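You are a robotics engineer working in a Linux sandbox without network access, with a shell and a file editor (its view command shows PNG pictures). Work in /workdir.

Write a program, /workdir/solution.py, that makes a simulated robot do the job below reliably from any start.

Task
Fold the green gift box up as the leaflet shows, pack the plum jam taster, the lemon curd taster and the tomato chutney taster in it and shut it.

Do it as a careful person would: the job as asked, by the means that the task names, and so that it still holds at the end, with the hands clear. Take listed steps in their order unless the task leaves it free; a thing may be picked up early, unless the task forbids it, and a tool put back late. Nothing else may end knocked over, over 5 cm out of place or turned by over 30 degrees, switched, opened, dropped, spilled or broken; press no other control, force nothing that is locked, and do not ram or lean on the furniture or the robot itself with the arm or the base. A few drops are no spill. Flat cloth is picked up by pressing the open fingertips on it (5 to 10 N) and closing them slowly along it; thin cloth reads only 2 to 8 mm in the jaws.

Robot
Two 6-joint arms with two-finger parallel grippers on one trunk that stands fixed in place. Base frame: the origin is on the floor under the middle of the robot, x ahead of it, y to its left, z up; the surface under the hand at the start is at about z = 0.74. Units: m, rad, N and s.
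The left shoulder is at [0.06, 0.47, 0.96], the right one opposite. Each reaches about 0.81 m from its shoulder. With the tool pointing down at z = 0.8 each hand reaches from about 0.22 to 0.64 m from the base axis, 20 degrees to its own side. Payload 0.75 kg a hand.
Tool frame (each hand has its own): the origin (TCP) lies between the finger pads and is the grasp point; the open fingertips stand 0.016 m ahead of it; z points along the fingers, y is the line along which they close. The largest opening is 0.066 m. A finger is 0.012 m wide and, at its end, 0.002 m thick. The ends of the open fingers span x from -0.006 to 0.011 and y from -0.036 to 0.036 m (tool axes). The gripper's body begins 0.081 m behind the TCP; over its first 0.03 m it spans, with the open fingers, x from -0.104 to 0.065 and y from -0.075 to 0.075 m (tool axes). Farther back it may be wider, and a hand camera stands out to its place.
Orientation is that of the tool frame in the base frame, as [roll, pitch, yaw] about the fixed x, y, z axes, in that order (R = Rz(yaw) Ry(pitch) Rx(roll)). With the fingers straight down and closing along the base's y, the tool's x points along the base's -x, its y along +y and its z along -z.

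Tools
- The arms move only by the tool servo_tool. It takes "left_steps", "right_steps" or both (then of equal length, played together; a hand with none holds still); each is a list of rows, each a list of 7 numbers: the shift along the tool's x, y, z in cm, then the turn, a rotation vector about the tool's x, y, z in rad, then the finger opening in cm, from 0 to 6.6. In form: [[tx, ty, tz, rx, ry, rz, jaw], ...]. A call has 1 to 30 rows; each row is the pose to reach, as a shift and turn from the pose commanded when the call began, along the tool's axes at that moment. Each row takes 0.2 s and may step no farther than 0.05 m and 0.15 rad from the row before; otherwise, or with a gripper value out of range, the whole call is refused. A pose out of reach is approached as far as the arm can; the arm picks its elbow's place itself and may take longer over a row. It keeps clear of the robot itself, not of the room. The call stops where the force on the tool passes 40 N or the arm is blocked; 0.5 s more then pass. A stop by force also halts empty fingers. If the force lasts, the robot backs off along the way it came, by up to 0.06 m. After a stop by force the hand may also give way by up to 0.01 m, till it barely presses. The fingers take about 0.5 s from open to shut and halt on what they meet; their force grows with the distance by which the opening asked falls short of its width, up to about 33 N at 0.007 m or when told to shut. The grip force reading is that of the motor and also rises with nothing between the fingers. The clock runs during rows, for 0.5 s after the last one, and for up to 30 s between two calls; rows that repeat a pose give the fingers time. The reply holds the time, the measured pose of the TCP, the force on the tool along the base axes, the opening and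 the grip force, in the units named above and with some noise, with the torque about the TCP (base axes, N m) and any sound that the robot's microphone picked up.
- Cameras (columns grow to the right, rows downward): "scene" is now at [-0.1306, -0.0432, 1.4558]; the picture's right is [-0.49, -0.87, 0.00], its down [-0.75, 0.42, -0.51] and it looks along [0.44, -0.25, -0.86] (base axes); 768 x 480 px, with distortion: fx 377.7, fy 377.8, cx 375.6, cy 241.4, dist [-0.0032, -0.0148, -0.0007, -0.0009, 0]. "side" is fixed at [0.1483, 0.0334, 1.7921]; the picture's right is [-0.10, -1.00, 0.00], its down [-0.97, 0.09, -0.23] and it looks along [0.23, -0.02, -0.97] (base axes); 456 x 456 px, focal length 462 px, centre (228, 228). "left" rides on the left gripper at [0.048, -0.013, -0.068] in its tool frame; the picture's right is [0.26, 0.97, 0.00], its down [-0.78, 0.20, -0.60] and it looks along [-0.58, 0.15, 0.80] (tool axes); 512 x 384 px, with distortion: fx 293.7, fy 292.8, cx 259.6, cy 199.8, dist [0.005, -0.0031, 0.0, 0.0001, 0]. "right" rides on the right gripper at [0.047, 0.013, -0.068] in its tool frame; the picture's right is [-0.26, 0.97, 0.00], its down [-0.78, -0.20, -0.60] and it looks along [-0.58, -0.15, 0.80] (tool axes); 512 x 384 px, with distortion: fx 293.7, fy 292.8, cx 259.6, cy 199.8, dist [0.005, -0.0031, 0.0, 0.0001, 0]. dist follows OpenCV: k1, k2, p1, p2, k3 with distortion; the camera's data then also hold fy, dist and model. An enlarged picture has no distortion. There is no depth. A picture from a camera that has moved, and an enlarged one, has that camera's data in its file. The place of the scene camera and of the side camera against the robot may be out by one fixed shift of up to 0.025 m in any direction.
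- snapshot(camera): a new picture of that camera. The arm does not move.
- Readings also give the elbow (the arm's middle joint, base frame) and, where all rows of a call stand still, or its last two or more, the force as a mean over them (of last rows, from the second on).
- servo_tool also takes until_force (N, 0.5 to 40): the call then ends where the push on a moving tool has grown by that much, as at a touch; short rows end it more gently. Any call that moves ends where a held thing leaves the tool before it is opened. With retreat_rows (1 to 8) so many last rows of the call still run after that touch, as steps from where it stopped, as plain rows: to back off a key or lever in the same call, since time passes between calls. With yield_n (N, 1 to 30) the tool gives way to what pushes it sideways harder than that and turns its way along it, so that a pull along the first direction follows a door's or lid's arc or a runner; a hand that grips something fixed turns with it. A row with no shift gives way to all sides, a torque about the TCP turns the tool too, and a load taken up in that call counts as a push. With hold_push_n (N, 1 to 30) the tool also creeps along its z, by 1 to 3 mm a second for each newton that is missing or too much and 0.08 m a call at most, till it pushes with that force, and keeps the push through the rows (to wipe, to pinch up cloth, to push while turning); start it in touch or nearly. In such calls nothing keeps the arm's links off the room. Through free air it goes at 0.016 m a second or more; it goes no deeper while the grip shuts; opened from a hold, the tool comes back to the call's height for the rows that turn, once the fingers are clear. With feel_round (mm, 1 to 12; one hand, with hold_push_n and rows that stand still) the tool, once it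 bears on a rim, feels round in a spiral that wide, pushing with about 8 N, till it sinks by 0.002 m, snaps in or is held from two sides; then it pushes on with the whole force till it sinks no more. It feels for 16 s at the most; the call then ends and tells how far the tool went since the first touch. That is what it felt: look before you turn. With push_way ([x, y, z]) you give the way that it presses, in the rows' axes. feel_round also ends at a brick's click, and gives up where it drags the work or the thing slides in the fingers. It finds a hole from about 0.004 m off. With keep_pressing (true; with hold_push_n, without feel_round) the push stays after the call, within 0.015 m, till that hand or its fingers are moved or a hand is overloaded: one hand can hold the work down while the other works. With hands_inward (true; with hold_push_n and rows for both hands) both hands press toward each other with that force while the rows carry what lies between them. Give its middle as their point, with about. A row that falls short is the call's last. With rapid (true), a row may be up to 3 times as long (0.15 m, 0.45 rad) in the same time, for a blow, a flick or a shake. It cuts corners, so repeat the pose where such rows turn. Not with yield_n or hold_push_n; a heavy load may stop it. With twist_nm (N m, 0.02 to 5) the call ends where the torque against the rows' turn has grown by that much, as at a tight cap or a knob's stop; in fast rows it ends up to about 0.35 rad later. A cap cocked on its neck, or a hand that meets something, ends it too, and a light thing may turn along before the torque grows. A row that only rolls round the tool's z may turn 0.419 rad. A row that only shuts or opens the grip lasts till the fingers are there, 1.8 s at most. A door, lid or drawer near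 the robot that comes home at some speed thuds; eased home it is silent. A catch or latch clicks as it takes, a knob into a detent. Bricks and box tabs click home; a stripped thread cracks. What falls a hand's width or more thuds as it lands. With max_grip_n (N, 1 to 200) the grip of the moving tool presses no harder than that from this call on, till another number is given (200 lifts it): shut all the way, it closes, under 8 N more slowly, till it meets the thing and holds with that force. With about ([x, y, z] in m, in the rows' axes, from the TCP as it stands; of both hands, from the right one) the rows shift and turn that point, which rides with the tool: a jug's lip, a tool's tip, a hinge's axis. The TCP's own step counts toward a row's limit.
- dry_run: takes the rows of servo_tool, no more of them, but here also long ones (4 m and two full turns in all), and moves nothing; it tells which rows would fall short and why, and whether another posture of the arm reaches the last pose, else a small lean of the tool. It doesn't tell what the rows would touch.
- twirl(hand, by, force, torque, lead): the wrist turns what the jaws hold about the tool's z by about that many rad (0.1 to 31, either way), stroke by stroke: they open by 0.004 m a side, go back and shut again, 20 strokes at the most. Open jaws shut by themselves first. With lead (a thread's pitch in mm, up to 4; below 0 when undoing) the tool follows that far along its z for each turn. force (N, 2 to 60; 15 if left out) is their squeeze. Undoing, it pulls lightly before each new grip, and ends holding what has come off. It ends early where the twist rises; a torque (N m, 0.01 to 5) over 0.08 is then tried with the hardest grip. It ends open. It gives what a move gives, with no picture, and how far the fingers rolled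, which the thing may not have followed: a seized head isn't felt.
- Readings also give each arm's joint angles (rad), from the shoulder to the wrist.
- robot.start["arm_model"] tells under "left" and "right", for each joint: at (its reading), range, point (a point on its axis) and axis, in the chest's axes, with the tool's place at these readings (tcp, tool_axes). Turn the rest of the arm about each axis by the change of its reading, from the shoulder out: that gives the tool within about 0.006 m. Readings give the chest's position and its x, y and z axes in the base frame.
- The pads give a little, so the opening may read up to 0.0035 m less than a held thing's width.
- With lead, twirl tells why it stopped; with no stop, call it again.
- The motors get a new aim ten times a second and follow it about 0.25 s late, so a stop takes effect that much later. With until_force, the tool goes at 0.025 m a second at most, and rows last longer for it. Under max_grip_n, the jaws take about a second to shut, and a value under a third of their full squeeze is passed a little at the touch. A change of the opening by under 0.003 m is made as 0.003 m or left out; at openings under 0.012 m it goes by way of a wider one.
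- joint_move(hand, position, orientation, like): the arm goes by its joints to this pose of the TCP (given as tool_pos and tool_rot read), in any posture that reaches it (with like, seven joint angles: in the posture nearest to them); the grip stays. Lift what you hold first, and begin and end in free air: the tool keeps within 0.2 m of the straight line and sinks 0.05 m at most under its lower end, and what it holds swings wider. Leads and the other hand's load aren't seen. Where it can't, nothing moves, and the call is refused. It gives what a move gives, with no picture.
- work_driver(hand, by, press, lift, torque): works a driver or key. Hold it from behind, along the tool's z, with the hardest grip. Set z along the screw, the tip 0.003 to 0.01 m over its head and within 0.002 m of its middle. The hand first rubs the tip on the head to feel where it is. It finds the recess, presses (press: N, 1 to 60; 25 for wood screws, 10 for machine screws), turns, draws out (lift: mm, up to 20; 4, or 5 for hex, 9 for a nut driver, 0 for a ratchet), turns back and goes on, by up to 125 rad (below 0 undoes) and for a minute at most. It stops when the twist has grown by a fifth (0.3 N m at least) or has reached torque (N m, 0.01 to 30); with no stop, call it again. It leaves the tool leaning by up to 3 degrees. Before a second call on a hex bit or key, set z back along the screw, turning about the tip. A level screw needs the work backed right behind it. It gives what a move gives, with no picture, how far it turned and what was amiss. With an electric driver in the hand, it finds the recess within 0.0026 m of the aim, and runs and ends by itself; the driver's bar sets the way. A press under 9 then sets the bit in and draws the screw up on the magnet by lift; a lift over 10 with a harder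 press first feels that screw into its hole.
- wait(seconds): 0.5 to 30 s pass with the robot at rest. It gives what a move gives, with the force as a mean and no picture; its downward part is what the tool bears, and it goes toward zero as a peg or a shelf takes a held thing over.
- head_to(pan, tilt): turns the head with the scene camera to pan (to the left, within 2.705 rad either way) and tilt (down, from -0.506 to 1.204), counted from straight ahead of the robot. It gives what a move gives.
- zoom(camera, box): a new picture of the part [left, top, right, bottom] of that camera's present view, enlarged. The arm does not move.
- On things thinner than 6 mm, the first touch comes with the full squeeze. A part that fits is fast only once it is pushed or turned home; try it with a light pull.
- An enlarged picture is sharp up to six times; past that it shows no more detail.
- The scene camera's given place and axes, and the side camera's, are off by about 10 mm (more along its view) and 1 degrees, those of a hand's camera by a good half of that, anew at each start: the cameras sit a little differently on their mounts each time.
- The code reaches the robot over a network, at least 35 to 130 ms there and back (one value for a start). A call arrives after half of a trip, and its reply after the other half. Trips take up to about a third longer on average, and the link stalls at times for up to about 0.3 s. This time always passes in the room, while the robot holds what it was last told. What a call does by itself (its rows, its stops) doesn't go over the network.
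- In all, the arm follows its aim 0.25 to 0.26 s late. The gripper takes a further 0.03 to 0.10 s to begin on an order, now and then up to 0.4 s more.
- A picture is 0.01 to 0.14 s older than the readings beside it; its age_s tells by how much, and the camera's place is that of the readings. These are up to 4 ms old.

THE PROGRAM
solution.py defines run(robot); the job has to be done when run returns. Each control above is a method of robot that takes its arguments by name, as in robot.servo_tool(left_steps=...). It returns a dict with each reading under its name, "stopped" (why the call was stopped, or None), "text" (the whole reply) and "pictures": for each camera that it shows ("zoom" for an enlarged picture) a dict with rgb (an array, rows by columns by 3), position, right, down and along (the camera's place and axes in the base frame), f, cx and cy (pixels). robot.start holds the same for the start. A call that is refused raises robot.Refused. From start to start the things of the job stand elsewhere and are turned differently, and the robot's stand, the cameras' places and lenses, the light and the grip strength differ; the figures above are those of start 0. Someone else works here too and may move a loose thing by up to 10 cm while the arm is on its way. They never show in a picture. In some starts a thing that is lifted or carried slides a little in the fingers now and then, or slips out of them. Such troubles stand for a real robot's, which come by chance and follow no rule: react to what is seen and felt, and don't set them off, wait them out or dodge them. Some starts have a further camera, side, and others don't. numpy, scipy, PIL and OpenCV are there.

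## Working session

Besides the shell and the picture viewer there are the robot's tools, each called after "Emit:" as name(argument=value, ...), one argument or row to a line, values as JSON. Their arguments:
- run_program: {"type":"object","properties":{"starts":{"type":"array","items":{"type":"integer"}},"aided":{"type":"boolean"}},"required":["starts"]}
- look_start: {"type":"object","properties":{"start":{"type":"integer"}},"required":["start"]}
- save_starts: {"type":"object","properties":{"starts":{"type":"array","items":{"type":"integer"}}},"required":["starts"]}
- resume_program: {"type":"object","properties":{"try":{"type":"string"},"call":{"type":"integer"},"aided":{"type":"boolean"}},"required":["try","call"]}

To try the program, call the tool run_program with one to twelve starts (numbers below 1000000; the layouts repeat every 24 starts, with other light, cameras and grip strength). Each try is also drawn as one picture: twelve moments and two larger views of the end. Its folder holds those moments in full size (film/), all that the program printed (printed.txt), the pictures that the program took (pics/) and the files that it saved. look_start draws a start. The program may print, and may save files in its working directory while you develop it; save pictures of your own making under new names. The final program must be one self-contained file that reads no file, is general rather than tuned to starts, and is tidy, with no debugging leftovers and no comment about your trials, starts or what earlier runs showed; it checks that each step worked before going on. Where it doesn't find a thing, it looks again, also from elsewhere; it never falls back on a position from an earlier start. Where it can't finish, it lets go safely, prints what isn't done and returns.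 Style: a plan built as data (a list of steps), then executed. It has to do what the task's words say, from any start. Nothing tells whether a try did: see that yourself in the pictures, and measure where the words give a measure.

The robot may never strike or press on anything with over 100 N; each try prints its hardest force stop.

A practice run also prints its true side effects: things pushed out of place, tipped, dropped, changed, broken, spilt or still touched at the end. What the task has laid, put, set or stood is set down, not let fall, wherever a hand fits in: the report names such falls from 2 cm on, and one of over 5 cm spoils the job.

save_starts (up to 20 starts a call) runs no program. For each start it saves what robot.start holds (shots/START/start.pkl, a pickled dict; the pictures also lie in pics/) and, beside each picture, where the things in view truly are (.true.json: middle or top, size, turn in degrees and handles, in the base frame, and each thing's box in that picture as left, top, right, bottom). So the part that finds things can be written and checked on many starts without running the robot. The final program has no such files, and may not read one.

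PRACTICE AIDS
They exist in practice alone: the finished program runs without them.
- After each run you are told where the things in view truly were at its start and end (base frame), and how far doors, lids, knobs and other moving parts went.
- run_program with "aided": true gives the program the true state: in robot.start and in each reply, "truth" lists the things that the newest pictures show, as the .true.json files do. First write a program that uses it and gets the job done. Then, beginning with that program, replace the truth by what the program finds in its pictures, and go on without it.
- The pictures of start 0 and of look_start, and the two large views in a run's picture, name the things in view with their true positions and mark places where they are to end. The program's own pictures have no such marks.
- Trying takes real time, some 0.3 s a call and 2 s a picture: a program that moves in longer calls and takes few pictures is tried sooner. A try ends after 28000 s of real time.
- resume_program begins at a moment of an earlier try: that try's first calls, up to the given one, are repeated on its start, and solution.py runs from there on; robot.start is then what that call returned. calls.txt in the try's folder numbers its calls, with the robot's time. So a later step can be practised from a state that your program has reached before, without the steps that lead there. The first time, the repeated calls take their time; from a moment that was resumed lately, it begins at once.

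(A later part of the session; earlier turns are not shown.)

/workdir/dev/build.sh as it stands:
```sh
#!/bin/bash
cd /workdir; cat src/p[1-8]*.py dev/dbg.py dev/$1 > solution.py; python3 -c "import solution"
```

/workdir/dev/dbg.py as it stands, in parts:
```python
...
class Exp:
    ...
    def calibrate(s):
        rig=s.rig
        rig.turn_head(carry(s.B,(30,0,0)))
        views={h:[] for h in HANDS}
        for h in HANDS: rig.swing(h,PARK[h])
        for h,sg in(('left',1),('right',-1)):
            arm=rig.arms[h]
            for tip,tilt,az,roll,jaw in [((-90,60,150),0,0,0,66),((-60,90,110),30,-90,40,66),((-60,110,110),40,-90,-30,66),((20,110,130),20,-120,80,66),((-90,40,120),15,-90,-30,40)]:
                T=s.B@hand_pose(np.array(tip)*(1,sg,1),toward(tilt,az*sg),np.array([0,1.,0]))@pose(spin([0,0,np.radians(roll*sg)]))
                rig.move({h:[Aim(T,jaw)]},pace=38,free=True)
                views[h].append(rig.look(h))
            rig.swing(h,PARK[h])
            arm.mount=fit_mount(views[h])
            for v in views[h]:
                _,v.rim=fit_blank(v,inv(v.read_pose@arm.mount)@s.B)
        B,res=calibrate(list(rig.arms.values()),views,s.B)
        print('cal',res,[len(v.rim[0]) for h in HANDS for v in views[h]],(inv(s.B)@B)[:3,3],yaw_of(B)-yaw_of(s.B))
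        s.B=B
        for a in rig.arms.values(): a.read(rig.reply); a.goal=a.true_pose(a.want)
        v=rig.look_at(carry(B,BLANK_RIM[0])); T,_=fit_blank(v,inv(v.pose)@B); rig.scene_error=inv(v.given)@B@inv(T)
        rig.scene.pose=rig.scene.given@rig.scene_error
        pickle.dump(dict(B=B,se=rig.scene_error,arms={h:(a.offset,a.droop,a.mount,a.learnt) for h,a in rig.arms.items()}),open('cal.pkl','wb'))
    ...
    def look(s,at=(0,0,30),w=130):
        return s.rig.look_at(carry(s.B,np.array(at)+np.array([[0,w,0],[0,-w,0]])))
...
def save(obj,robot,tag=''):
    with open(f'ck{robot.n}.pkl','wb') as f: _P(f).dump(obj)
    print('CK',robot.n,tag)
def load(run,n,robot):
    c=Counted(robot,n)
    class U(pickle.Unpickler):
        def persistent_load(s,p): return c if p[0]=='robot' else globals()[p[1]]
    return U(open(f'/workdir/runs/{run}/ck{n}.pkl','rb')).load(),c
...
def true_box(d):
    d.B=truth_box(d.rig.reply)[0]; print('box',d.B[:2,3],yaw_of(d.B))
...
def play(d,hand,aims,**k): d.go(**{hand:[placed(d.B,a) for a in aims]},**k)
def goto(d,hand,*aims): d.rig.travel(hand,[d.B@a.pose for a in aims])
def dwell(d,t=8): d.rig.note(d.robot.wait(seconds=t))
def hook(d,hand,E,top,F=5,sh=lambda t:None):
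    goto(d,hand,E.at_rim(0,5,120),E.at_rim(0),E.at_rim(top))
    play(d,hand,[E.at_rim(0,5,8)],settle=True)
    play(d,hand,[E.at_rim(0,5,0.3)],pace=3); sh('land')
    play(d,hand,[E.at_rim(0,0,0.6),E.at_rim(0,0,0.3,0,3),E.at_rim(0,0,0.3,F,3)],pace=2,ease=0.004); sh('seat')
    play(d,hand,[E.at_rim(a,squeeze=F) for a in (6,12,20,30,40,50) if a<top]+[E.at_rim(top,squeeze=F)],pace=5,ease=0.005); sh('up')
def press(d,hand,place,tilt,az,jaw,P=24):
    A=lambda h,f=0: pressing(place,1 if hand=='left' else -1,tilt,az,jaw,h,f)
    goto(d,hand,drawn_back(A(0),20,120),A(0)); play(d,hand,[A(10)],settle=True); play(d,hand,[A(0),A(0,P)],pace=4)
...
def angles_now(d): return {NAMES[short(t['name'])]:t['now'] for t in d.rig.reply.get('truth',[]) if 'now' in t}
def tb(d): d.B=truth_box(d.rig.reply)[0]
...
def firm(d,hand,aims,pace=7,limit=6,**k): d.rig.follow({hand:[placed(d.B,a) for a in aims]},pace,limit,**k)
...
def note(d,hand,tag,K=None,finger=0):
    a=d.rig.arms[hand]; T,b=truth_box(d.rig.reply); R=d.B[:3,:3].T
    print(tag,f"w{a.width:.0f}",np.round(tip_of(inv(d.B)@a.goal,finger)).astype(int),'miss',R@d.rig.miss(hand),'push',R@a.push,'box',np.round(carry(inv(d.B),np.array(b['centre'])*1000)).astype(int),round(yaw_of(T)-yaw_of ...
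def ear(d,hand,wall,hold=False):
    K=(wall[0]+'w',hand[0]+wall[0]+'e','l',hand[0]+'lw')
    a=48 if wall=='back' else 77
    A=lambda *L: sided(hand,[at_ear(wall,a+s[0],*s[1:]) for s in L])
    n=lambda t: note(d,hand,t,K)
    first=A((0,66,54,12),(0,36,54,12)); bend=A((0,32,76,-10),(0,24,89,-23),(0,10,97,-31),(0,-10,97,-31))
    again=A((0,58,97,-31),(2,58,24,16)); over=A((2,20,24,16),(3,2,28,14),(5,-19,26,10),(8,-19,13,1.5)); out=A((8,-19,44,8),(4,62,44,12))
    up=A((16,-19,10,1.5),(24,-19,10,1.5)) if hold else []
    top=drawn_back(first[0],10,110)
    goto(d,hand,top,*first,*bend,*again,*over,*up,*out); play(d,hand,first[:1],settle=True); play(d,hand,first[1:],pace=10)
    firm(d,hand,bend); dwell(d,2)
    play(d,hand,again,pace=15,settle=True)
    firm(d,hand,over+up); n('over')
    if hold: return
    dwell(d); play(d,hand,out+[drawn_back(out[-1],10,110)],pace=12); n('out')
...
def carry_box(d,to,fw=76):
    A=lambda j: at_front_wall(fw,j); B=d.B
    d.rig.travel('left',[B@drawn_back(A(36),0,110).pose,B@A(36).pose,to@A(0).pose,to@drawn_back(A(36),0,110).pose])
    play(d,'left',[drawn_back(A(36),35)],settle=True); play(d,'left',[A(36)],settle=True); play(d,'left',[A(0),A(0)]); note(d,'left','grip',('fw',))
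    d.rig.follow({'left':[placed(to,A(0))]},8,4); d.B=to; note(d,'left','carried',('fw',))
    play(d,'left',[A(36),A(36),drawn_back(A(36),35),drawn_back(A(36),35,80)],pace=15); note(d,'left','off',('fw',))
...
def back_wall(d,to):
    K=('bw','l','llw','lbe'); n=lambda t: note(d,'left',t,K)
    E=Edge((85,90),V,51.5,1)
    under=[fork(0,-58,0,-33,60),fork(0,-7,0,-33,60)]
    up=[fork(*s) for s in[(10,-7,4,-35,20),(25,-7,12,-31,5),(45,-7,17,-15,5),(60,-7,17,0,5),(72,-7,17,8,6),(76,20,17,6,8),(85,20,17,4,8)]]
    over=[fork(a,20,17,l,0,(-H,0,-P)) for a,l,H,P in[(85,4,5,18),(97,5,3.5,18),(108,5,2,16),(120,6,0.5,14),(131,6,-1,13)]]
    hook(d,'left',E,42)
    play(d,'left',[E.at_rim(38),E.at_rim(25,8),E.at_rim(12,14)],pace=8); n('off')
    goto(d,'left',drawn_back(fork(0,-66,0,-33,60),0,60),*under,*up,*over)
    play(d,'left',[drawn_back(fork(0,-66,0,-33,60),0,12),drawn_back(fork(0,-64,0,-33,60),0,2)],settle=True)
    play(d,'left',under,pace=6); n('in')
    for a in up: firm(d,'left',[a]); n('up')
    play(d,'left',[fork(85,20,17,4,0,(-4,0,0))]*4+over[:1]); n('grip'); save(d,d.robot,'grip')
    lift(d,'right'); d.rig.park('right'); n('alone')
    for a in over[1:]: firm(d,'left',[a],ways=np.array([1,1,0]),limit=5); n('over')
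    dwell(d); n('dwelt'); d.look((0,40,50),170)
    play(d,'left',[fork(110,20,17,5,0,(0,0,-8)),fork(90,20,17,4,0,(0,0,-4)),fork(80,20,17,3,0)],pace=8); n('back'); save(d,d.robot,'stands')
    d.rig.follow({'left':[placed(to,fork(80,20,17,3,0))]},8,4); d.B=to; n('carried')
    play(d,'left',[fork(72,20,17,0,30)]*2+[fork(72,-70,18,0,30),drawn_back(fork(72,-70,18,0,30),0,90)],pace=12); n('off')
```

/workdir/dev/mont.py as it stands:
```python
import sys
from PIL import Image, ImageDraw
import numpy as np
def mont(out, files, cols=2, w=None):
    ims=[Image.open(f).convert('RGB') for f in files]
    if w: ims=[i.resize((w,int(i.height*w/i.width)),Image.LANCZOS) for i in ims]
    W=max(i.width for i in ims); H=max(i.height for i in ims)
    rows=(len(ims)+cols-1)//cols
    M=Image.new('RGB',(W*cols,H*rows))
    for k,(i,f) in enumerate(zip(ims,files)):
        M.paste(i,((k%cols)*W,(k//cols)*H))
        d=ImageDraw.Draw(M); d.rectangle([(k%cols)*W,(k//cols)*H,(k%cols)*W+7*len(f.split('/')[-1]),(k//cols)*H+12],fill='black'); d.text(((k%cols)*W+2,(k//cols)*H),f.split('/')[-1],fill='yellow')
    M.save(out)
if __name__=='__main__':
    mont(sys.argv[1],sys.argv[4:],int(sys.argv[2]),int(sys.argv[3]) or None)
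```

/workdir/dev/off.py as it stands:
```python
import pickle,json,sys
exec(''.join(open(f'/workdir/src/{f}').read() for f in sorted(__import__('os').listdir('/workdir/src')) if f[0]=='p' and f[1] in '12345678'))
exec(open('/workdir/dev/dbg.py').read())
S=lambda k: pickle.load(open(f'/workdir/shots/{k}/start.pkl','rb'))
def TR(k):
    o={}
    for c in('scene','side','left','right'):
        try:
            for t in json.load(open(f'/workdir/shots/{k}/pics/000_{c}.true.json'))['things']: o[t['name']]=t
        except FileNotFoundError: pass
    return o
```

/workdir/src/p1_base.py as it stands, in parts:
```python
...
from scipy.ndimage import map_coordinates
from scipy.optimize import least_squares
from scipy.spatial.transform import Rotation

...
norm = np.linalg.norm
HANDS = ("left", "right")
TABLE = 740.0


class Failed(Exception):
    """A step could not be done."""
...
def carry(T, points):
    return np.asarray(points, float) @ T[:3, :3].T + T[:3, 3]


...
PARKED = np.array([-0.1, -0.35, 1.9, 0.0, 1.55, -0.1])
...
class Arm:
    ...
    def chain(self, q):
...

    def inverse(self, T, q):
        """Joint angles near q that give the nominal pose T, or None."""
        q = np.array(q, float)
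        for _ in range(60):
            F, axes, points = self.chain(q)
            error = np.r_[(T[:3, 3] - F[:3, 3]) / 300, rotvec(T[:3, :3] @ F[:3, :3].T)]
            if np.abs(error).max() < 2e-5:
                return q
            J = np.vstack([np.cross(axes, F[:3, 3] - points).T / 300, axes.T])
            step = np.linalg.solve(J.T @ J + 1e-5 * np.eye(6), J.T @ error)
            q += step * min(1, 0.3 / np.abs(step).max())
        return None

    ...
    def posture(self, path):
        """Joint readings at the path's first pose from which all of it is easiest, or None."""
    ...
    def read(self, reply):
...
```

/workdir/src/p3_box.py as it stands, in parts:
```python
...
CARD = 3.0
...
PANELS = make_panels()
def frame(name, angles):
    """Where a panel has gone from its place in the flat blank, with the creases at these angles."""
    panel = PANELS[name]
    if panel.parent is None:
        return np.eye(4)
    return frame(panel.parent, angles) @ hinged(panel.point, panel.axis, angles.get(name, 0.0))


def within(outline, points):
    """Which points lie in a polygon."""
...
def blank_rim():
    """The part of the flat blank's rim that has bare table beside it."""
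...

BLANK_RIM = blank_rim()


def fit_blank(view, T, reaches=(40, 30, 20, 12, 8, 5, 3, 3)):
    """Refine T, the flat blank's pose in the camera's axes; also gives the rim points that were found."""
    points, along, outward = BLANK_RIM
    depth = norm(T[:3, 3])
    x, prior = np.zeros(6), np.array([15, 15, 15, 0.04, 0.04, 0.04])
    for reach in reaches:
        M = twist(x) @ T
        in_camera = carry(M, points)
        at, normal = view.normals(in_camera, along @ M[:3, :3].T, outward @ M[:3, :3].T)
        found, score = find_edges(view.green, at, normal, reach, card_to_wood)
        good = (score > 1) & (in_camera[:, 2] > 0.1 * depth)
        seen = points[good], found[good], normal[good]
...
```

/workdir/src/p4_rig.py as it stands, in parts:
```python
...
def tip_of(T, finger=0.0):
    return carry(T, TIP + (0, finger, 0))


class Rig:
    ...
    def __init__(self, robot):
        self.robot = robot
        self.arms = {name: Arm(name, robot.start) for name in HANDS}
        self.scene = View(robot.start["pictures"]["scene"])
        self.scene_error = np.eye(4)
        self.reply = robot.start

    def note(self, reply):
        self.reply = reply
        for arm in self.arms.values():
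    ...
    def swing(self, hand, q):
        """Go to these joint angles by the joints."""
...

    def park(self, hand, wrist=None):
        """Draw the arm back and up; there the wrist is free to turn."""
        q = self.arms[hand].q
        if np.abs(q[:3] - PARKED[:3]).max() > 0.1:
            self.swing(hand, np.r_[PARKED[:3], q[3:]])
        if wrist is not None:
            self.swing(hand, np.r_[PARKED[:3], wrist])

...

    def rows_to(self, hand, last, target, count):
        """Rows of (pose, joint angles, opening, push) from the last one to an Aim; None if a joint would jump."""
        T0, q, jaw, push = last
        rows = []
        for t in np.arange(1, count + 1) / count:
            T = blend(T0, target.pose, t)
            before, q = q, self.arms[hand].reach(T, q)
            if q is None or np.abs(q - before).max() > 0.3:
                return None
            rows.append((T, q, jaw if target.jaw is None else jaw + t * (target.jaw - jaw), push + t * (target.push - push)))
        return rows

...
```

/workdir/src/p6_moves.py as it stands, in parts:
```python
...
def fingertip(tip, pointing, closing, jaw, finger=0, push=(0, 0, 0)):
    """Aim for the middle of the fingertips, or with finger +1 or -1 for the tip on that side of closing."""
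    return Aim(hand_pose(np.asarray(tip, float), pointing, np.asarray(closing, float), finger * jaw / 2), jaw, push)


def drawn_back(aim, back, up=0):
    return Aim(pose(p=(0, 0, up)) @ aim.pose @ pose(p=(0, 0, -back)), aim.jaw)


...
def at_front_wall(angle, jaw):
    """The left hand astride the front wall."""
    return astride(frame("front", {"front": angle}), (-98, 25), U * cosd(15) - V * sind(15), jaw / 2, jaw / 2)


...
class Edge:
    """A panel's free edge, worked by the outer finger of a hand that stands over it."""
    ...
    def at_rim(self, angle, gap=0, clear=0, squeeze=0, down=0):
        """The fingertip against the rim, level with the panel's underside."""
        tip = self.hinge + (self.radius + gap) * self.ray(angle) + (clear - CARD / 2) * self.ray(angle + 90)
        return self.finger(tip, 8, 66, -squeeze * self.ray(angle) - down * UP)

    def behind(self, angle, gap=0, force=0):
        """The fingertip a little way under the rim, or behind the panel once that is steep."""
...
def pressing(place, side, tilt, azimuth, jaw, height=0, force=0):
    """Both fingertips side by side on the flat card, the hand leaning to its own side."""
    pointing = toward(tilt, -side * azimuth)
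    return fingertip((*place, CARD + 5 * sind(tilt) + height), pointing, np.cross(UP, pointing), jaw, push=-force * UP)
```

```bash
cd /workdir && cat >> dev/dbg.py <<'E'
def front_wall(d):
    K=('fw','bw','l','lfe','rfe','rbe','rlw'); n=lambda t: note(d,'left',t,K)
    E=Edge((-56.5,-40),-U,64,-1); Q=Edge((-55,25),-U,64,-1)
    hook(d,'left',E,50); n('hooked')
    play(d,'left',[E.at_rim(48),E.at_rim(25,8),E.at_rim(10,10),E.at_rim(0,9,8)],pace=8); n('off')
    play(d,'left',[Q.behind(12,10)]+[Q.behind(a) for a in(12,20,30,45,60,75)],pace=8); n('75')
    for a in(95,113,131): firm(d,'left',[Q.behind(a)]); n(str(a))
    dwell(d); n('dwelt'); d.look((0,0,50),170)
    play(d,'left',[Q.behind(a) for a in(110,90,72)]+[Q.behind(66,6),drawn_back(Q.behind(66,6),0,90)],pace=10); n('out')
E
sed -i "s/a=48 if wall=='back' else 77/a=76/" dev/dbg.py
cat > dev/e35.py <<'E'
def run(robot):
    d,robot=load('046_start0',123,robot); tb(d)
    d.rig.park('left'); press(d,'right',(26,-80),48,85,16); note(d,'right','pin'); save(d,robot,'pin')
    front_wall(d); save(d,robot,'front'); true_box(d)
E
dev/build.sh e35.py
```

```text
(no output)
```

Emit:
resume_program(
  try="046_start0",
  call=123,
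  aided=true,
)

```text
start 0: the program ran to its end; ended at 244 s after 25 calls; force stops 1, the hardest at 42 N; side effects: gift is still touched; picture: runs/047_start0/film.png
truly, at the start (base frame, m): green gift box middle [0.322, 0.047, 0.741], turned -105.0 degrees; plum jam taster middle [0.404, -0.336, 0.764], turned 13.0 degrees; green gift box inside top [0.326, 0.046, 0.743], turned -105.0 degrees; lemon curd taster middle [0.39, -0.274, 0.764], turned 13.0 degrees; tomato chutney taster middle [0.376, -0.213, 0.764], turned 13.0 degrees; green gift box back wall middle [0.408, 0.024, 0.741], turned to -0.0 degrees (shut 90.0, open 0.0); green gift box right back ear middle [0.377, -0.087, 0.741], turned to 0.0 degrees (shut 90.0, open 0.0); green gift box right outer wall middle [0.29, -0.075, 0.741], turned to -0.0 degrees (shut 90.0, open 0.0); taster tray middle [0.39, -0.274, 0.746], turned 13.0 degrees; green gift box right wall top middle [0.281, -0.11, 0.741], turned to 0.0 degrees (shut 90.0, open 0.0); green gift box front wall middle [0.236, 0.069, 0.741], turned to 0.0 degrees (shut 90.0, open 0.0); green gift box lid middle [0.493, 0.002, 0.741], turned to -0.0 degrees (shut 90.0, open 0.0); green gift box right front ear middle [0.208, -0.042, 0.741], turned to -0.0 degrees (shut 90.0, open 0.0); green gift box right lid wing middle [0.466, -0.1, 0.741], turned to 0.0 degrees (shut 90.0, open 0.0); green gift box right inner wall middle [0.272, -0.144, 0.741], turned to 0.0 degrees (shut 90.0, open 0.0); green gift box left back ear middle [0.436, 0.136, 0.741], turned to 0.0 degrees (shut 90.0, open 0.0)
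truly, at the end (base frame, m): green gift box middle [0.391, 0.19, 0.741], turned -82.0 degrees; plum jam taster middle [0.404, -0.336, 0.764], turned 13.0 degrees; green gift box inside top [0.395, 0.19, 0.743], turned -82.0 degrees; lemon curd taster middle [0.39, -0.274, 0.764], turned 13.0 degrees; tomato chutney taster middle [0.376, -0.213, 0.764], turned 13.0 degrees; green gift box right outer wall middle [0.408, 0.065, 0.742], turned to 0.1 degrees (shut 90.0, open 0.0); green gift box right back ear middle [0.477, 0.085, 0.769], turned to 0.1 degrees (shut 90.0, open 0.0); green gift box right front ear middle [0.319, 0.064, 0.742], turned to 0.9 degrees (shut 90.0, open 0.0); green gift box back wall middle [0.462, 0.199, 0.77], turned to 61.9 degrees (shut 90.0, open 0.0); green gift box right wall top middle [0.412, 0.029, 0.742], turned to 0.1 degrees (shut 90.0, open 0.0); green gift box front wall middle [0.303, 0.178, 0.742], turned to 0.9 degrees (shut 90.0, open 0.0); green gift box right inner wall middle [0.417, -0.006, 0.742], turned to -0.2 degrees (shut 90.0, open 0.0); green gift box right lid wing middle [0.518, 0.099, 0.847], turned to 0.0 degrees (shut 90.0, open 0.0); green gift box lid middle [0.503, 0.205, 0.847], turned to -0.6 degrees (shut 90.0, open 0.0); green gift box left front ear middle [0.289, 0.292, 0.743], turned to 1.3 degrees (shut 90.0, open 0.0); green gift box left outer wall middle [0.374, 0.314, 0.742], turned to 0.4 degrees (shut 90.0, open 0.0)
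truly, parts that move: green gift box back wall turns from 90 (shut) to 0 (open) degrees: -0 at the start, -0 to 116.1 on the way, 61.9 at the end; green gift box right back ear turns from 90 (shut) to 0 (open) degrees: 0 at the start, 0 to 0.1 on the way, 0.1 at the end; green gift box right outer wall turns from 90 (shut) to 0 (open) degrees: -0 at the start, -0 to 1.8 on the way, 0.1 at the end; green gift box right wall top turns from 90 (shut) to 0 (open) degrees: 0 at the start, 0 to 0.3 on the way, 0.1 at the end; green gift box front wall turns from 90 (shut) to 0 (open) degrees: 0 at the start, 0 to 1 on the way, 0.9 at the end; green gift box lid turns from 90 (shut) to 0 (open) degrees: -0 at the start, -0.8 to -0 on the way, -0.6 at the end; green gift box right front ear turns from 90 (shut) to 0 (open) degrees: -0 at the start, -0 to 1.4 on the way, 0.9 at the end; green gift box right lid wing turns from 90 (shut) to 0 (open) degrees: 0 at the start, 0 to 0 on the way, 0 at the end
pin w16 [ 26 -80   7] miss [ 1.5 -1.6  0.8] push [  0.   0. -24.] box [ 25 -29   1] 9 0 bw=61.9 fw=0.9 l=-0.6 lbe=3.3 rfe=0.9
CK 131 pin
hooked w66 [-66 -40  54] miss [ 7.6  5.1 -3.7] push [ 3.2 -0.  -3.8] box [ 25 -29   1] 9 0 bw=61.9 fw=0.9 l=-0.6 lfe=1.3 rbe=0.1 rfe=0.9 rlw=0.0
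off w66 [-97 -40  13] miss [ 1.6 -0.7 -0.3] push [0. 0. 0.] box [ 25 -29   1] 9 0 bw=61.9 fw=0.9 l=-0.6 lfe=1.3 rbe=0.1 rfe=0.9 rlw=0.0
75 w66 [-40  25  64] miss [-0.9 -0.4 -3.8] push [0. 0. 0.] box [ 25 -29   1] 9 0 bw=61.9 fw=0.9 lfe=1.3 rbe=0.1 rfe=0.9
95 w58 [-24  25  66] miss [ 1.2 -0.6 -1.3] push [0. 0. 0.] box [ 25 -29   1] 9 0 bw=61.9 fw=0.9 lfe=1.3 rbe=0.1 rfe=0.9
113 w52 [-10  25  62] miss [ 0.4  0.1 -1.6] push [0. 0. 0.] box [ 25 -29   1] 9 0 bw=61.9 fw=0.9 lfe=1.3 rbe=0.1 rfe=0.9
131 w46 [ 2 25 52] miss [-0.3  0.4 -0.4] push [0. 0. 0.] box [ 25 -29   1] 9 0 bw=61.9 fw=0.9 lfe=1.3 rbe=0.1 rfe=0.9
dwelt w46 [ 2 25 52] miss [ 1.3 -0.1 -0.1] push [0. 0. 0.] box [ 25 -29   1] 9 0 bw=61.9 fw=0.9 lfe=1.3 rbe=0.1 rfe=0.9
out w66 [-54  25 150] miss [-1.  -2.9 -0.3] push [0. 0. 0.] box [ 25 -29   1] 9 0 bw=61.9 fw=0.9 l=-0.6 lfe=1.3 rbe=0.1 rfe=0.9 rlw=0.0
CK 148 front
box [391. 190.] 8.0
```

```bash
cd /workdir && tail -28 runs/047_start0/calls.txt | cut -c1-220 | head -12; ls runs/047_start0/film; python3 dev/mont.py /tmp/m.png 3 420 $(ls runs/047_start0/film/*.png | head -6)
```

```text
121 186.6 s servo_tool
122 187.3 s servo_tool
123 191.7 s servo_tool
124 193.6 s joint_move
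125 195.5 s joint_move
126 197.6 s joint_move
127 198.9 s servo_tool
128 199.7 s servo_tool
129 200.5 s servo_tool
130 201.2 s servo_tool
131 203.6 s servo_tool
132 207.2 s joint_move
00_96s.png
01_109s.png
02_115s.png
03_129s.png
04_136s.png
05_151s.png
06_159s.png
07_182s.png
08_192s.png
09_216s.png
10_228s.png
11_244s.png
```

View /tmp/m.png

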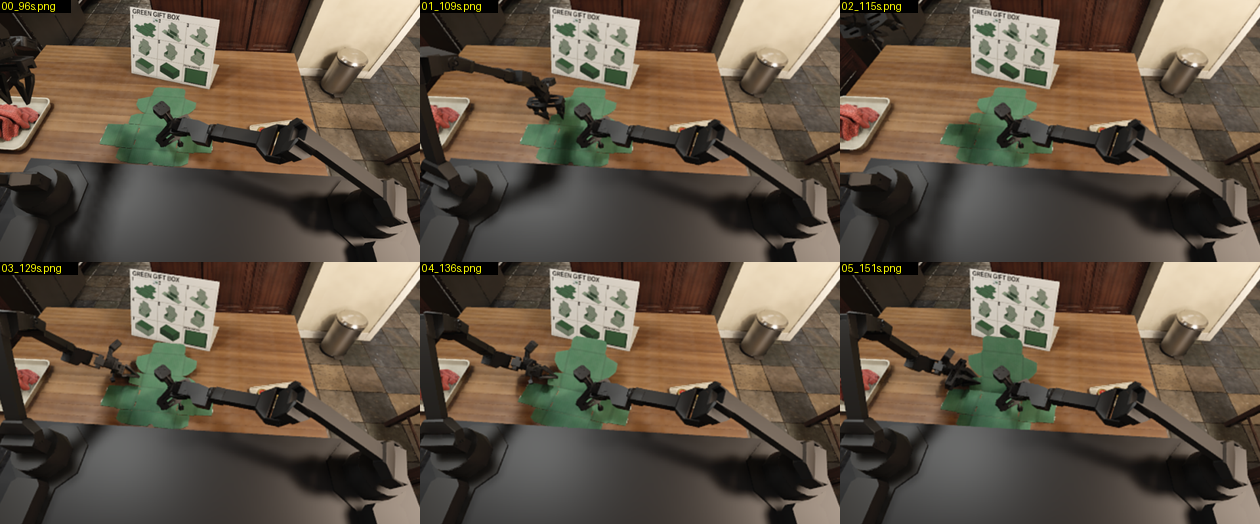

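```bash
cd /workdir && cat runs/046_start0/printed.txt | cut -c1-170; cat > dev/e36.py <<'E'
def run(robot):
    d,robot=load('046_start0',123,robot); tb(d)
    A=lambda h,f=0: pressing((26,-80),-1,48,85,16,h,f)
    d.rig.park('left'); note(d,'left','park'); d.look((0,0,60),330)
    goto(d,'right',drawn_back(A(0),20,120),A(0)); note(d,'right','goto'); d.look((0,0,60),330)
    play(d,'right',[A(10)],settle=True); note(d,'right','down'); d.look((0,0,60),330)
E
dev/build.sh e36.py
```

```text
off w66 [ 85 122  18] miss [ 2.5  0.6 -0.8] push [0. 0. 0.] box [ 0 -1  1] 0 0 bw=-0.0 lbe=15.9 llw=0.0
in w60 [102  81  28] miss [0.6 1.1 0.3] push [0. 0. 0.] box [ 0 -1  1] 0 0 bw=0.0 l=-0.0 lbe=24.9 llw=0.0
up w20 [100  91  16] miss [ 1.5  0.2 -1.1] push [0. 0. 0.] box [ 1 -2  1] 0 0 bw=3.0 l=-0.6 lbe=31.2 llw=0.0
up w6 [97 96 21] miss [0.1 1.9 1.3] push [-2.3  0.   4.4] box [ 1 -2  2] 0 0 bw=15.6 lbe=35.6 llw=0.0
up w6 [88 96 34] miss [ 0.7  4.  -1.3] push [-1.5 -2.1  4.4] box [ 0 -2  2] 0 0 bw=36.1 lbe=21.9 llw=0.0
up w6 [78 97 41] miss [-0.1  4.2  0. ] push [-1.6 -2.8  3.1] box [ 0 -2  2] 0 1 bw=57.0 lbe=9.5 llw=0.0
up w6 [69 97 45] miss [-0.1  0.6  0.4] push [-2.4 -2.2  3.5] box [-1 -2  1] 0 0 bw=71.3 lbe=1.5 llw=0.0
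up w8 [65 70 46] miss [ 1.7 -0.8  0.6] push [-1.9 -2.2 -0.8] box [-2 -2  1] 0 0 bw=73.3 l=0.5 lbe=4.8 llw=0.0
up w8 [58 70 47] miss [0.8 1.2 1. ] push [-2.3  0.7 -0.5] box [-2 -2  1] 0 0 bw=83.3 l=0.5 lbe=4.8 llw=0.0
grip w2 [60 70 47] miss [-2.5  1.5  0.9] push [ -5.   0. -18.] box [-2 -2  1] 0 0 bw=86.2 l=0.4 lbe=0.0 llw=0.0
CK 99 grip
alone w2 [60 70 47] miss [-3.8  1.1  0.7] push [ -5.   0. -18.] box [-10   3   2] -4 0 bw=85.5 l=-1.3 lbe=4.8 llw=0.0
over w2 [51 70 47] miss [-2.4  1.7  0.3] push [ -0.2  -3.  -20.3] box [-10   3   2] -5 0 bw=96.2 l=-1.3 lbe=4.3 llw=0.0
over w2 [42 70 45] miss [-2.4  2.4  0.3] push [  1.   -3.4 -18.1] box [-10   3   2] -5 0 bw=107.3 l=-1.2 lbe=4.9 llw=0.0
over w2 [34 70 41] miss [-1.3  2.4 -0.4] push [  2.2  -3.7 -16. ] box [-9  3  2] -5 0 bw=120.0 l=-0.9 lbe=2.0 llw=0.0
over w2 [27 70 36] miss [ 0.6  2.3 -1.2] push [  1.9  -3.2 -14. ] box [-8  3  1] -6 0 bw=132.8 l=-0.9 lbe=0.2 llw=0.0
dwelt w2 [27 70 36] miss [ 0.6  2.4 -1.7] push [  1.9  -3.2 -14. ] box [-8  2  1] -6 0 bw=133.1 l=-0.9 lbe=0.1 llw=0.0
back w2 [64 70 46] miss [1.9 1.5 0.6] push [0. 0. 0.] box [-3 -1  7] -2 3 bw=79.8 l=-0.8 lbe=5.0 llw=0.0
CK 120 stands
carried w2 [64 70 46] miss [-1.4  0.4  0.4] push [ 1.2 -0.6 -0.8] box [-6 -3  6] -2 3 bw=78.5 l=-0.8 lbe=5.1 llw=0.0
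off w30 [ 58 160 139] miss [-0.2  1.8 -0.7] push [0. 0. 0.] box [-5 -3  2] -1 0 bw=75.5 l=-0.8 lbe=5.1 llw=0.0
CK 123 B
box [367. 219.] -1.0
```

Emit:
resume_program(
  try="046_start0",
  call=123,
  aided=true,
)

```text
start 0: the program ran to its end; ended at 201 s after 9 calls; force stops 0; side effects: none; picture: runs/048_start0/film.png
truly, at the start (base frame, m): green gift box middle [0.322, 0.047, 0.741], turned -105.0 degrees; plum jam taster middle [0.404, -0.336, 0.764], turned 13.0 degrees; green gift box inside top [0.326, 0.046, 0.743], turned -105.0 degrees; lemon curd taster middle [0.39, -0.274, 0.764], turned 13.0 degrees; tomato chutney taster middle [0.376, -0.213, 0.764], turned 13.0 degrees; green gift box back wall middle [0.408, 0.024, 0.741], turned to -0.0 degrees (shut 90.0, open 0.0); green gift box right back ear middle [0.377, -0.087, 0.741], turned to 0.0 degrees (shut 90.0, open 0.0); green gift box right outer wall middle [0.29, -0.075, 0.741], turned to -0.0 degrees (shut 90.0, open 0.0); taster tray middle [0.39, -0.274, 0.746], turned 13.0 degrees; green gift box right wall top middle [0.281, -0.11, 0.741], turned to 0.0 degrees (shut 90.0, open 0.0); green gift box front wall middle [0.236, 0.069, 0.741], turned to 0.0 degrees (shut 90.0, open 0.0); green gift box lid middle [0.493, 0.002, 0.741], turned to -0.0 degrees (shut 90.0, open 0.0); green gift box right front ear middle [0.208, -0.042, 0.741], turned to -0.0 degrees (shut 90.0, open 0.0); green gift box right lid wing middle [0.466, -0.1, 0.741], turned to 0.0 degrees (shut 90.0, open 0.0); green gift box right inner wall middle [0.272, -0.144, 0.741], turned to 0.0 degrees (shut 90.0, open 0.0); green gift box left back ear middle [0.436, 0.136, 0.741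], turned to 0.0 degrees (shut 90.0, open 0.0)
truly, at the end (base frame, m): green gift box middle [0.391, 0.19, 0.741], turned -82.0 degrees; plum jam taster middle [0.404, -0.336, 0.764], turned 13.0 degrees; green gift box inside top [0.395, 0.19, 0.743], turned -82.0 degrees; lemon curd taster middle [0.39, -0.274, 0.764], turned 13.0 degrees; tomato chutney taster middle [0.376, -0.213, 0.764], turned 13.0 degrees; green gift box right outer wall middle [0.408, 0.065, 0.742], turned to 0.1 degrees (shut 90.0, open 0.0); green gift box right back ear middle [0.477, 0.085, 0.769], turned to 0.1 degrees (shut 90.0, open 0.0); green gift box right front ear middle [0.319, 0.064, 0.742], turned to 0.9 degrees (shut 90.0, open 0.0); green gift box back wall middle [0.462, 0.199, 0.77], turned to 61.9 degrees (shut 90.0, open 0.0); green gift box right wall top middle [0.412, 0.029, 0.742], turned to 0.1 degrees (shut 90.0, open 0.0); green gift box front wall middle [0.303, 0.178, 0.742], turned to 0.9 degrees (shut 90.0, open 0.0); green gift box right inner wall middle [0.417, -0.006, 0.742], turned to -0.3 degrees (shut 90.0, open 0.0); green gift box right lid wing middle [0.517, 0.099, 0.847], turned to 0.0 degrees (shut 90.0, open 0.0); green gift box lid middle [0.503, 0.205, 0.847], turned to -0.6 degrees (shut 90.0, open 0.0); green gift box left outer wall middle [0.374, 0.314, 0.742], turned to 0.4 degrees (shut 90.0, open 0.0); green gift box left back ear middle [0.445, 0.313, 0.77], turned to 3.3 degrees (shut 90.0, open 0.0)
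truly, parts that move: green gift box back wall turns from 90 (shut) to 0 (open) degrees: -0 at the start, -0 to 61.9 on the way, 61.9 at the end; green gift box right back ear turns from 90 (shut) to 0 (open) degrees: 0 at the start, 0 to 0.1 on the way, 0.1 at the end; green gift box right outer wall turns from 90 (shut) to 0 (open) degrees: -0 at the start, -0 to 0.1 on the way, 0.1 at the end; green gift box right wall top turns from 90 (shut) to 0 (open) degrees: 0 at the start, 0 to 0.1 on the way, 0.1 at the end; green gift box front wall turns from 90 (shut) to 0 (open) degrees: 0 at the start, 0 to 0.9 on the way, 0.9 at the end; green gift box lid turns from 90 (shut) to 0 (open) degrees: -0 at the start, -0.6 to -0 on the way, -0.6 at the end; green gift box right front ear turns from 90 (shut) to 0 (open) degrees: -0 at the start, -0 to 0.9 on the way, 0.9 at the end; green gift box right lid wing turns from 90 (shut) to 0 (open) degrees: 0 at the start, 0 to 0 on the way, 0 at the end
park w30 [-32  88 418] miss [0. 0. 0.] push [0. 0. 0.] box [ 25 -29   1] 9 0 bw=61.9 l=-0.6 lbe=3.3 lfe=1.3 liw=0.6 lwt=0.8
goto w60 [ 19 -99 125] miss [0. 0. 0.] push [0. 0. 0.] box [ 25 -29   1] 9 0 bw=61.9 fw=0.9 l=-0.6 rfe=0.9
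down w16 [ 26 -80  17] miss [ 0.6 -0.3  0.4] push [0. 0. 0.] box [ 25 -29   1] 9 0 bw=61.9 fw=0.9 l=-0.6 lbe=3.3 rfe=0.9
```

```bash
cd /workdir && python3 - <<'E'
import re
p='src/p1_base.py'; s=open(p).read()
s=s.replace("from scipy.optimize import least_squares\n","from scipy.sparse.csgraph import shortest_path\nfrom scipy.spatial import cKDTree\n")
s=s.replace("""    def inverse(self, T, q):""",'''    def balls(self, q):
        """Centres and radii of balls that cover the hand and the forearm; the first lies at a fingertip."""
        T, _, points = self.chain(q)
        half = self.width / 2
        hand = np.array([(x, side * y, z, r) for side in (1, -1) for x, y, z, r in (
            (3, half + 2, 10, 7), (0, half + 8, -18, 15), (0, half + 16, -55, 26), (0, 60, -78, 18))] + [
            (0, 0, -100, 42), (-83, 0, -98, 32), (52, 0, -80, 28), (0, 0, -160, 45)])
        forearm = np.linspace(points[4], points[2], 6)
        return np.vstack([carry(T, hand[:, :3]), forearm]), np.r_[hand[:, 3], np.full(6, 40)]

    def inverse(self, T, q):''')
open(p,'w').write(s)
p='src/p4_rig.py'; s=open(p).read()
a=s.index("    def park(self"); b=s.index("    def rows_to(")
s=s[:a]+'''    def swing_costs(self, hand, stops):
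        """For each pair of joint poses, the way's length plus a charge for coming near anything."""
        arm, other = self.arms[hand], self.arms[HANDS[hand == "left"]]
        things, (others, sizes) = cKDTree(self.obstacle), other.balls(other.q)
        costs = np.zeros((len(stops), len(stops)))
        for (i, a), (j, b) in itertools.combinations(enumerate(stops), 2):
            length = np.abs((b - a) * (1, 1, 1, 0.5, 0.5, 0.3)).max()
            way = [arm.balls(q) for q in np.linspace(a, b, 4 + int(length / 0.06))]
            centres, radii = np.array([balls[0] for balls in way]), way[0][1]
            x, z = centres[..., 0], centres[..., 2]
            room = np.min([things.query(centres)[0], z - TABLE - 40,
                           np.maximum(x - MOUNT[0], z - MOUNT[1]), np.maximum(LEAFLET[0] - x, z - LEAFLET[1]),
                           (norm(centres[:, :, None] - others, axis=-1) - sizes).min(-1)], 0)
            near = np.maximum(0, 45 - (room - radii).min(1)) / 20
            costs[i, j] = costs[j, i] = 0.4 + length + 0.3 * np.sum(near[1:-1] ** 3)
        return costs

    def go_round(self, hand, goal):
        """Go to these joint angles by the way that keeps clear of the box, the room and the other arm."""
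        arm = self.arms[hand]
        if np.abs(arm.q - goal).max() < 0.03:
            return
        stops = [arm.q, goal]
        for q in (arm.q, goal):
            stops += [q + (0, -0.5, 0, 0, 0, 0), q + (0, -0.5, 0.5, 0, 0, 0),
                      np.r_[q[0], PARKED[1:3], q[3:]], np.r_[PARKED[:3], q[3:]]]
        stops = np.clip(stops, arm.limits[:, 0] + 0.02, arm.limits[:, 1] - 0.02)
        costs, here = self.swing_costs(hand, stops), 0
        while here != 1:
            step = shortest_path(costs, indices=1, return_predecessors=True)[1][here]
            if step < 0:
                raise Failed(f"the {hand} arm finds no free way")
            try:
                self.swing(hand, stops[step])
                here = step
            except self.robot.Refused:
                costs[here, step] = costs[step, here] = 0

    def park(self, hand):
        self.go_round(hand, PARKED)

    def travel(self, hand, path):
        """Go through free air to the first of these poses, in the posture that suits them all."""
        q = self.arms[hand].posture(path)
        if q is None:
            raise Failed(f"the {hand} hand can't reach {np.round(tip_of(path[-1]))}")
        self.go_round(hand, q)

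'''+s[b:]
s=s.replace("""        self.reply = robot.start

""","""        self.reply = robot.start
        self.obstacle = np.zeros((1, 3))

""")
open(p,'w').write(s)
p='src/p1_base.py'; s=open(p).read()
s=s.replace("TABLE = 740.0\n","TABLE = 740.0\nMOUNT = (177.0, 833.0)  # x and z of the top front edge of the plate that bears the arms\nLEAFLET = (560.0, 1080.0)  # x and z of the top front edge of the space that is left to the leaflet\n")
open(p,'w').write(s)
p='src/p3_box.py'; s=open(p).read()
s=s.replace("BLANK_RIM = blank_rim()\n",'''BLANK_RIM = blank_rim()


def face_points(panel, step):
    """A grid of points in a panel's middle plane."""
    low, high = panel.outline.min(0), panel.outline.max(0)
    axes = [np.linspace(a + 1, b - 1, 2 + int((b - a) / step)) for a, b in zip(low, high)]
    grid = np.stack(np.meshgrid(*axes, CARD / 2), -1).reshape(-1, 3)
    return grid[within(panel.outline, grid)]


def box_points(B, angles):
    return np.vstack([carry(B @ frame(name, angles), face_points(panel, 10)) for name, panel in PANELS.items()])
''')
open(p,'w').write(s)
p='dev/dbg.py'; s=open(p).read()
s=s.replace("def goto(d,hand,*aims): d.rig.travel(hand,[d.B@a.pose for a in aims])",
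"""def obst(d):
    d.ang={**getattr(d,'ang',{}),**angles_now(d)}; d.rig.obstacle=box_points(d.B,d.ang)
def park(d,*hands):
    for h in hands: obst(d); d.rig.park(h)
def goto(d,hand,*aims): obst(d); d.rig.travel(hand,[d.B@a.pose for a in aims])""")
s=s.replace("d.rig.park('right')","park(d,'right')").replace("A=lambda j: at_front_wall(fw,j); B=d.B\n","A=lambda j: at_front_wall(fw,j); B=d.B; obst(d)\n").replace("    B=d.B\n    for h,sg","    B=d.B; obst(d)\n    for h,sg")
open(p,'w').write(s)
E
grep -n least_squares src/*.py; sed -i "s/d.rig.park('left')/park(d,'left')/" dev/e35.py; dev/build.sh e35.py
```

```text
(no output)
```

Emit:
resume_program(
  try="046_start0",
  call=123,
  aided=true,
)

```text
start 0: the program ran to its end; ended at 251 s after 32 calls; force stops 0; side effects: gift is still touched; picture: runs/049_start0/film.png
truly, at the start (base frame, m): green gift box middle [0.322, 0.047, 0.741], turned -105.0 degrees; plum jam taster middle [0.404, -0.336, 0.764], turned 13.0 degrees; green gift box inside top [0.326, 0.046, 0.743], turned -105.0 degrees; lemon curd taster middle [0.39, -0.274, 0.764], turned 13.0 degrees; tomato chutney taster middle [0.376, -0.213, 0.764], turned 13.0 degrees; green gift box back wall middle [0.408, 0.024, 0.741], turned to -0.0 degrees (shut 90.0, open 0.0); green gift box right back ear middle [0.377, -0.087, 0.741], turned to 0.0 degrees (shut 90.0, open 0.0); green gift box right outer wall middle [0.29, -0.075, 0.741], turned to -0.0 degrees (shut 90.0, open 0.0); taster tray middle [0.39, -0.274, 0.746], turned 13.0 degrees; green gift box right wall top middle [0.281, -0.11, 0.741], turned to 0.0 degrees (shut 90.0, open 0.0); green gift box front wall middle [0.236, 0.069, 0.741], turned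 to 0.0 degrees (shut 90.0, open 0.0); green gift box lid middle [0.493, 0.002, 0.741], turned to -0.0 degrees (shut 90.0, open 0.0); green gift box right front ear middle [0.208, -0.042, 0.741], turned to -0.0 degrees (shut 90.0, open 0.0); green gift box right lid wing middle [0.466, -0.1, 0.741], turned to 0.0 degrees (shut 90.0, open 0.0); green gift box right inner wall middle [0.272, -0.144, 0.741], turned to 0.0 degrees (shut 90.0, open 0.0); green gift box left back ear middle [0.436, 0.136, 0.741], turned to 0.0 degrees (shut 90.0, open 0.0)
truly, at the end (base frame, m): green gift box middle [0.391, 0.19, 0.741], turned -82.0 degrees; plum jam taster middle [0.404, -0.336, 0.764], turned 13.0 degrees; green gift box inside top [0.395, 0.19, 0.743], turned -82.0 degrees; lemon curd taster middle [0.39, -0.274, 0.764], turned 13.0 degrees; tomato chutney taster middle [0.376, -0.213, 0.764], turned 13.0 degrees; green gift box right outer wall middle [0.408, 0.065, 0.742], turned to 0.1 degrees (shut 90.0, open 0.0); green gift box right back ear middle [0.477, 0.085, 0.769], turned to 0.1 degrees (shut 90.0, open 0.0); green gift box right front ear middle [0.319, 0.064, 0.742], turned to 0.9 degrees (shut 90.0, open 0.0); green gift box back wall middle [0.462, 0.199, 0.77], turned to 61.9 degrees (shut 90.0, open 0.0); green gift box right wall top middle [0.412, 0.029, 0.742], turned to 0.1 degrees (shut 90.0, open 0.0); green gift box front wall middle [0.303, 0.178, 0.742], turned to 0.9 degrees (shut 90.0, open 0.0); green gift box right inner wall middle [0.417, -0.006, 0.742], turned to -0.2 degrees (shut 90.0, open 0.0); green gift box right lid wing middle [0.518, 0.099, 0.847], turned to 0.0 degrees (shut 90.0, open 0.0); green gift box lid middle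 [0.503, 0.205, 0.847], turned to -0.6 degrees (shut 90.0, open 0.0); green gift box left front ear middle [0.289, 0.292, 0.743], turned to 1.3 degrees (shut 90.0, open 0.0); green gift box left outer wall middle [0.374, 0.314, 0.742], turned to 0.4 degrees (shut 90.0, open 0.0)
truly, parts that move: green gift box back wall turns from 90 (shut) to 0 (open) degrees: -0 at the start, -0 to 61.9 on the way, 61.9 at the end; green gift box right back ear turns from 90 (shut) to 0 (open) degrees: 0 at the start, 0 to 0.1 on the way, 0.1 at the end; green gift box right outer wall turns from 90 (shut) to 0 (open) degrees: -0 at the start, -0 to 0.1 on the way, 0.1 at the end; green gift box right wall top turns from 90 (shut) to 0 (open) degrees: 0 at the start, 0 to 0.1 on the way, 0.1 at the end; green gift box front wall turns from 90 (shut) to 0 (open) degrees: 0 at the start, 0 to 0.9 on the way, 0.9 at the end; green gift box lid turns from 90 (shut) to 0 (open) degrees: -0 at the start, -0.6 to -0 on the way, -0.6 at the end; green gift box right front ear turns from 90 (shut) to 0 (open) degrees: -0 at the start, -0 to 0.9 on the way, 0.9 at the end; green gift box right lid wing turns from 90 (shut) to 0 (open) degrees: 0 at the start, 0 to 0 on the way, 0 at the end
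pin w16 [ 26 -80   7] miss [ 0.8 -1.3  0.4] push [  0.   0. -24.] box [ 25 -29   1] 9 0 bw=61.9 fw=0.9 l=-0.6 lbe=3.3 rfe=0.9
CK 132 pin
hooked w66 [-66 -40  54] miss [ 7.6  3.8 -1.6] push [ 3.2 -0.  -3.8] box [ 25 -29   1] 9 0 bw=61.9 fw=0.9 l=-0.6 lfe=1.3 rbe=0.1 rfe=0.9 rlw=0.0
off w66 [-97 -40  13] miss [ 1.4  0.4 -0.5] push [0. 0. 0.] box [ 25 -29   1] 9 0 bw=61.9 fw=0.9 l=-0.6 lfe=1.3 rbe=0.1 rfe=0.9 rlw=0.0
75 w66 [-40  25  64] miss [-0.   0.8 -2.6] push [0. 0. 0.] box [ 25 -29   1] 9 0 bw=61.9 fw=0.9 lfe=1.3 rbe=0.1 rfe=0.9
95 w58 [-24  25  66] miss [ 1.3  0.8 -2.3] push [-2.4  1.1  5.4] box [ 25 -29   1] 9 0 bw=61.9 fw=0.9 lfe=1.3 rbe=0.1 rfe=0.9
113 w52 [-10  25  62] miss [ 1.7  0.3 -0. ] push [-1.7  0.3  5. ] box [ 25 -29   1] 9 0 bw=61.9 fw=0.9 lfe=1.3 rbe=0.1 rfe=0.9
131 w46 [ 2 25 52] miss [ 0.5  1.3 -2.1] push [-2.2  1.1  5.5] box [ 25 -29   1] 9 0 bw=61.9 fw=0.9 lfe=1.3 rbe=0.1 rfe=0.9
dwelt w46 [ 2 25 52] miss [ 1.5  0.5 -1.4] push [-2.2  1.1  5.5] box [ 25 -29   1] 9 0 bw=61.9 fw=0.9 lfe=1.3 rbe=0.1 rfe=0.9
out w66 [-54  25 150] miss [-1.3 -0.8 -1.8] push [0. 0. 0.] box [ 25 -29   1] 9 0 bw=61.9 fw=0.9 l=-0.6 lfe=1.3 rbe=0.1 rfe=0.9 rlw=0.0
CK 155 front
box [391. 190.] 8.0
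```

```bash
cd /workdir && paste <(sed -n 95,123p runs/046_start0/calls.txt) <(sed -n 95,123p runs/047_start0/calls.txt); head -3 runs/046_start0/calls.txt; python3 - <<'E'
exec(open('/workdir/dev/off.py').read())
for r,n in(('046_start0',99),('046_start0',120),('045_start0',56),('049_start0',132)):
    d,_=load(r,n,None); print(r,n,{k:v for k,v in d.rig.reply.items() if 'force' in k})
print(d.rig.reply['text'])
E
```

```text
95 148.1 s servo_tool	95 149.0 s servo_tool
96 148.8 s servo_tool	96 149.8 s servo_tool
97 149.6 s servo_tool	97 150.5 s servo_tool
98 150.4 s servo_tool	98 151.3 s servo_tool
99 152.8 s servo_tool	99 153.7 s servo_tool
100 156.2 s servo_tool	100 157.1 s servo_tool
101 158.4 s joint_move	101 159.3 s joint_move
102 159.6 s servo_tool	102 160.6 s servo_tool
103 160.4 s servo_tool	103 161.4 s servo_tool
104 161.1 s servo_tool	104 162.2 s servo_tool
105 161.9 s servo_tool	105 162.9 s servo_tool
106 163.1 s servo_tool	106 163.8 s servo_tool
107 163.9 s servo_tool	107 164.6 s servo_tool
108 164.7 s servo_tool	108 165.4 s servo_tool
109 165.5 s servo_tool	109 166.2 s servo_tool
110 166.6 s servo_tool	110 167.4 s servo_tool
111 167.4 s servo_tool	111 168.2 s servo_tool
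112 168.2 s servo_tool	112 168.9 s servo_tool
113 168.9 s servo_tool	113 169.7 s servo_tool
114 170.1 s servo_tool	114 170.8 s servo_tool
115 170.9 s servo_tool	115 171.6 s servo_tool
116 171.7 s servo_tool	116 172.4 s servo_tool
117 172.5 s servo_tool	117 173.2 s servo_tool
118 181.1 s wait	118 181.9 s wait
119 181.2 s zoom	119 181.9 s zoom
120 184.4 s servo_tool	120 185.2 s servo_tool
121 185.8 s servo_tool	121 186.6 s servo_tool
122 186.6 s servo_tool	122 187.3 s servo_tool
123 191.0 s servo_tool	123 191.7 s servo_tool
1 1.7 s head_to
2 1.7 s snapshot
3 4.3 s joint_move
046_start0 99 {'left_force': [5.6, -2.4, 28.9], 'left_gripper_force': 32.7, 'right_force': [3.3, 4.7, 21.5], 'right_gripper_force': 0.0}
046_start0 120 {'left_force': [-1.2, 0.0, 3.8], 'left_gripper_force': 33.3, 'right_force': [0.9, 0.5, 0.3], 'right_gripper_force': 0.1}
045_start0 56 {'left_force': [1.6, -0.4, 0.3], 'left_gripper_force': 0.1, 'right_force': [6.4, 12.3, 20.7], 'right_gripper_force': 0.1}
049_start0 132 {'left_force': [-1.3, 0.1, -0.5], 'left_gripper_force': 0.1, 'right_force': [-2.1, -3.7, 24.8], 'right_gripper_force': 0.1}
time: 208.2
left_tool_pos: [0.3178, 0.4949, 1.0638]
left_tool_rot: [3.136, 0.028, 3.135]
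left_force: [-1.3, 0.1, -0.5]
left_ft_torque: [0.0, -0.02, -0.03]
left_width: 0.0295
left_gripper_force: 0.1
left_joint angles: [-0.094, -0.349, 0.0, 1.916, -0.003, 1.548, -0.103]
left_elbow: [0.0141, 0.4659, 1.2619]
right_tool_pos: [0.3873, 0.1292, 0.7602]
right_tool_rot: [-3.136, 0.819, -1.653]
right_force: [-2.1, -3.7, 24.8]
right_ft_torque: [0.1, 0.14, -0.03]
right_width: 0.016
right_gripper_force: 0.1
right_joint angles: [0.965, 1.084, 0.0, 1.014, 0.923, 0.468, -1.244]
right_elbow: [0.227, -0.229, 1.048]
right joints allow a turn about the tool's z of: [4.189, -1.745]
chest position: [-0.0001, -0.0002, 0.96]
chest axes: [[1.0, 0.0, 0.0003], [0.0, 1.0, 0.0001], [-0.0003, -0.0001, 1.0]]
head pan, tilt: [0.084, 0.99]
stops so far: 1, the hardest at 42 N
```

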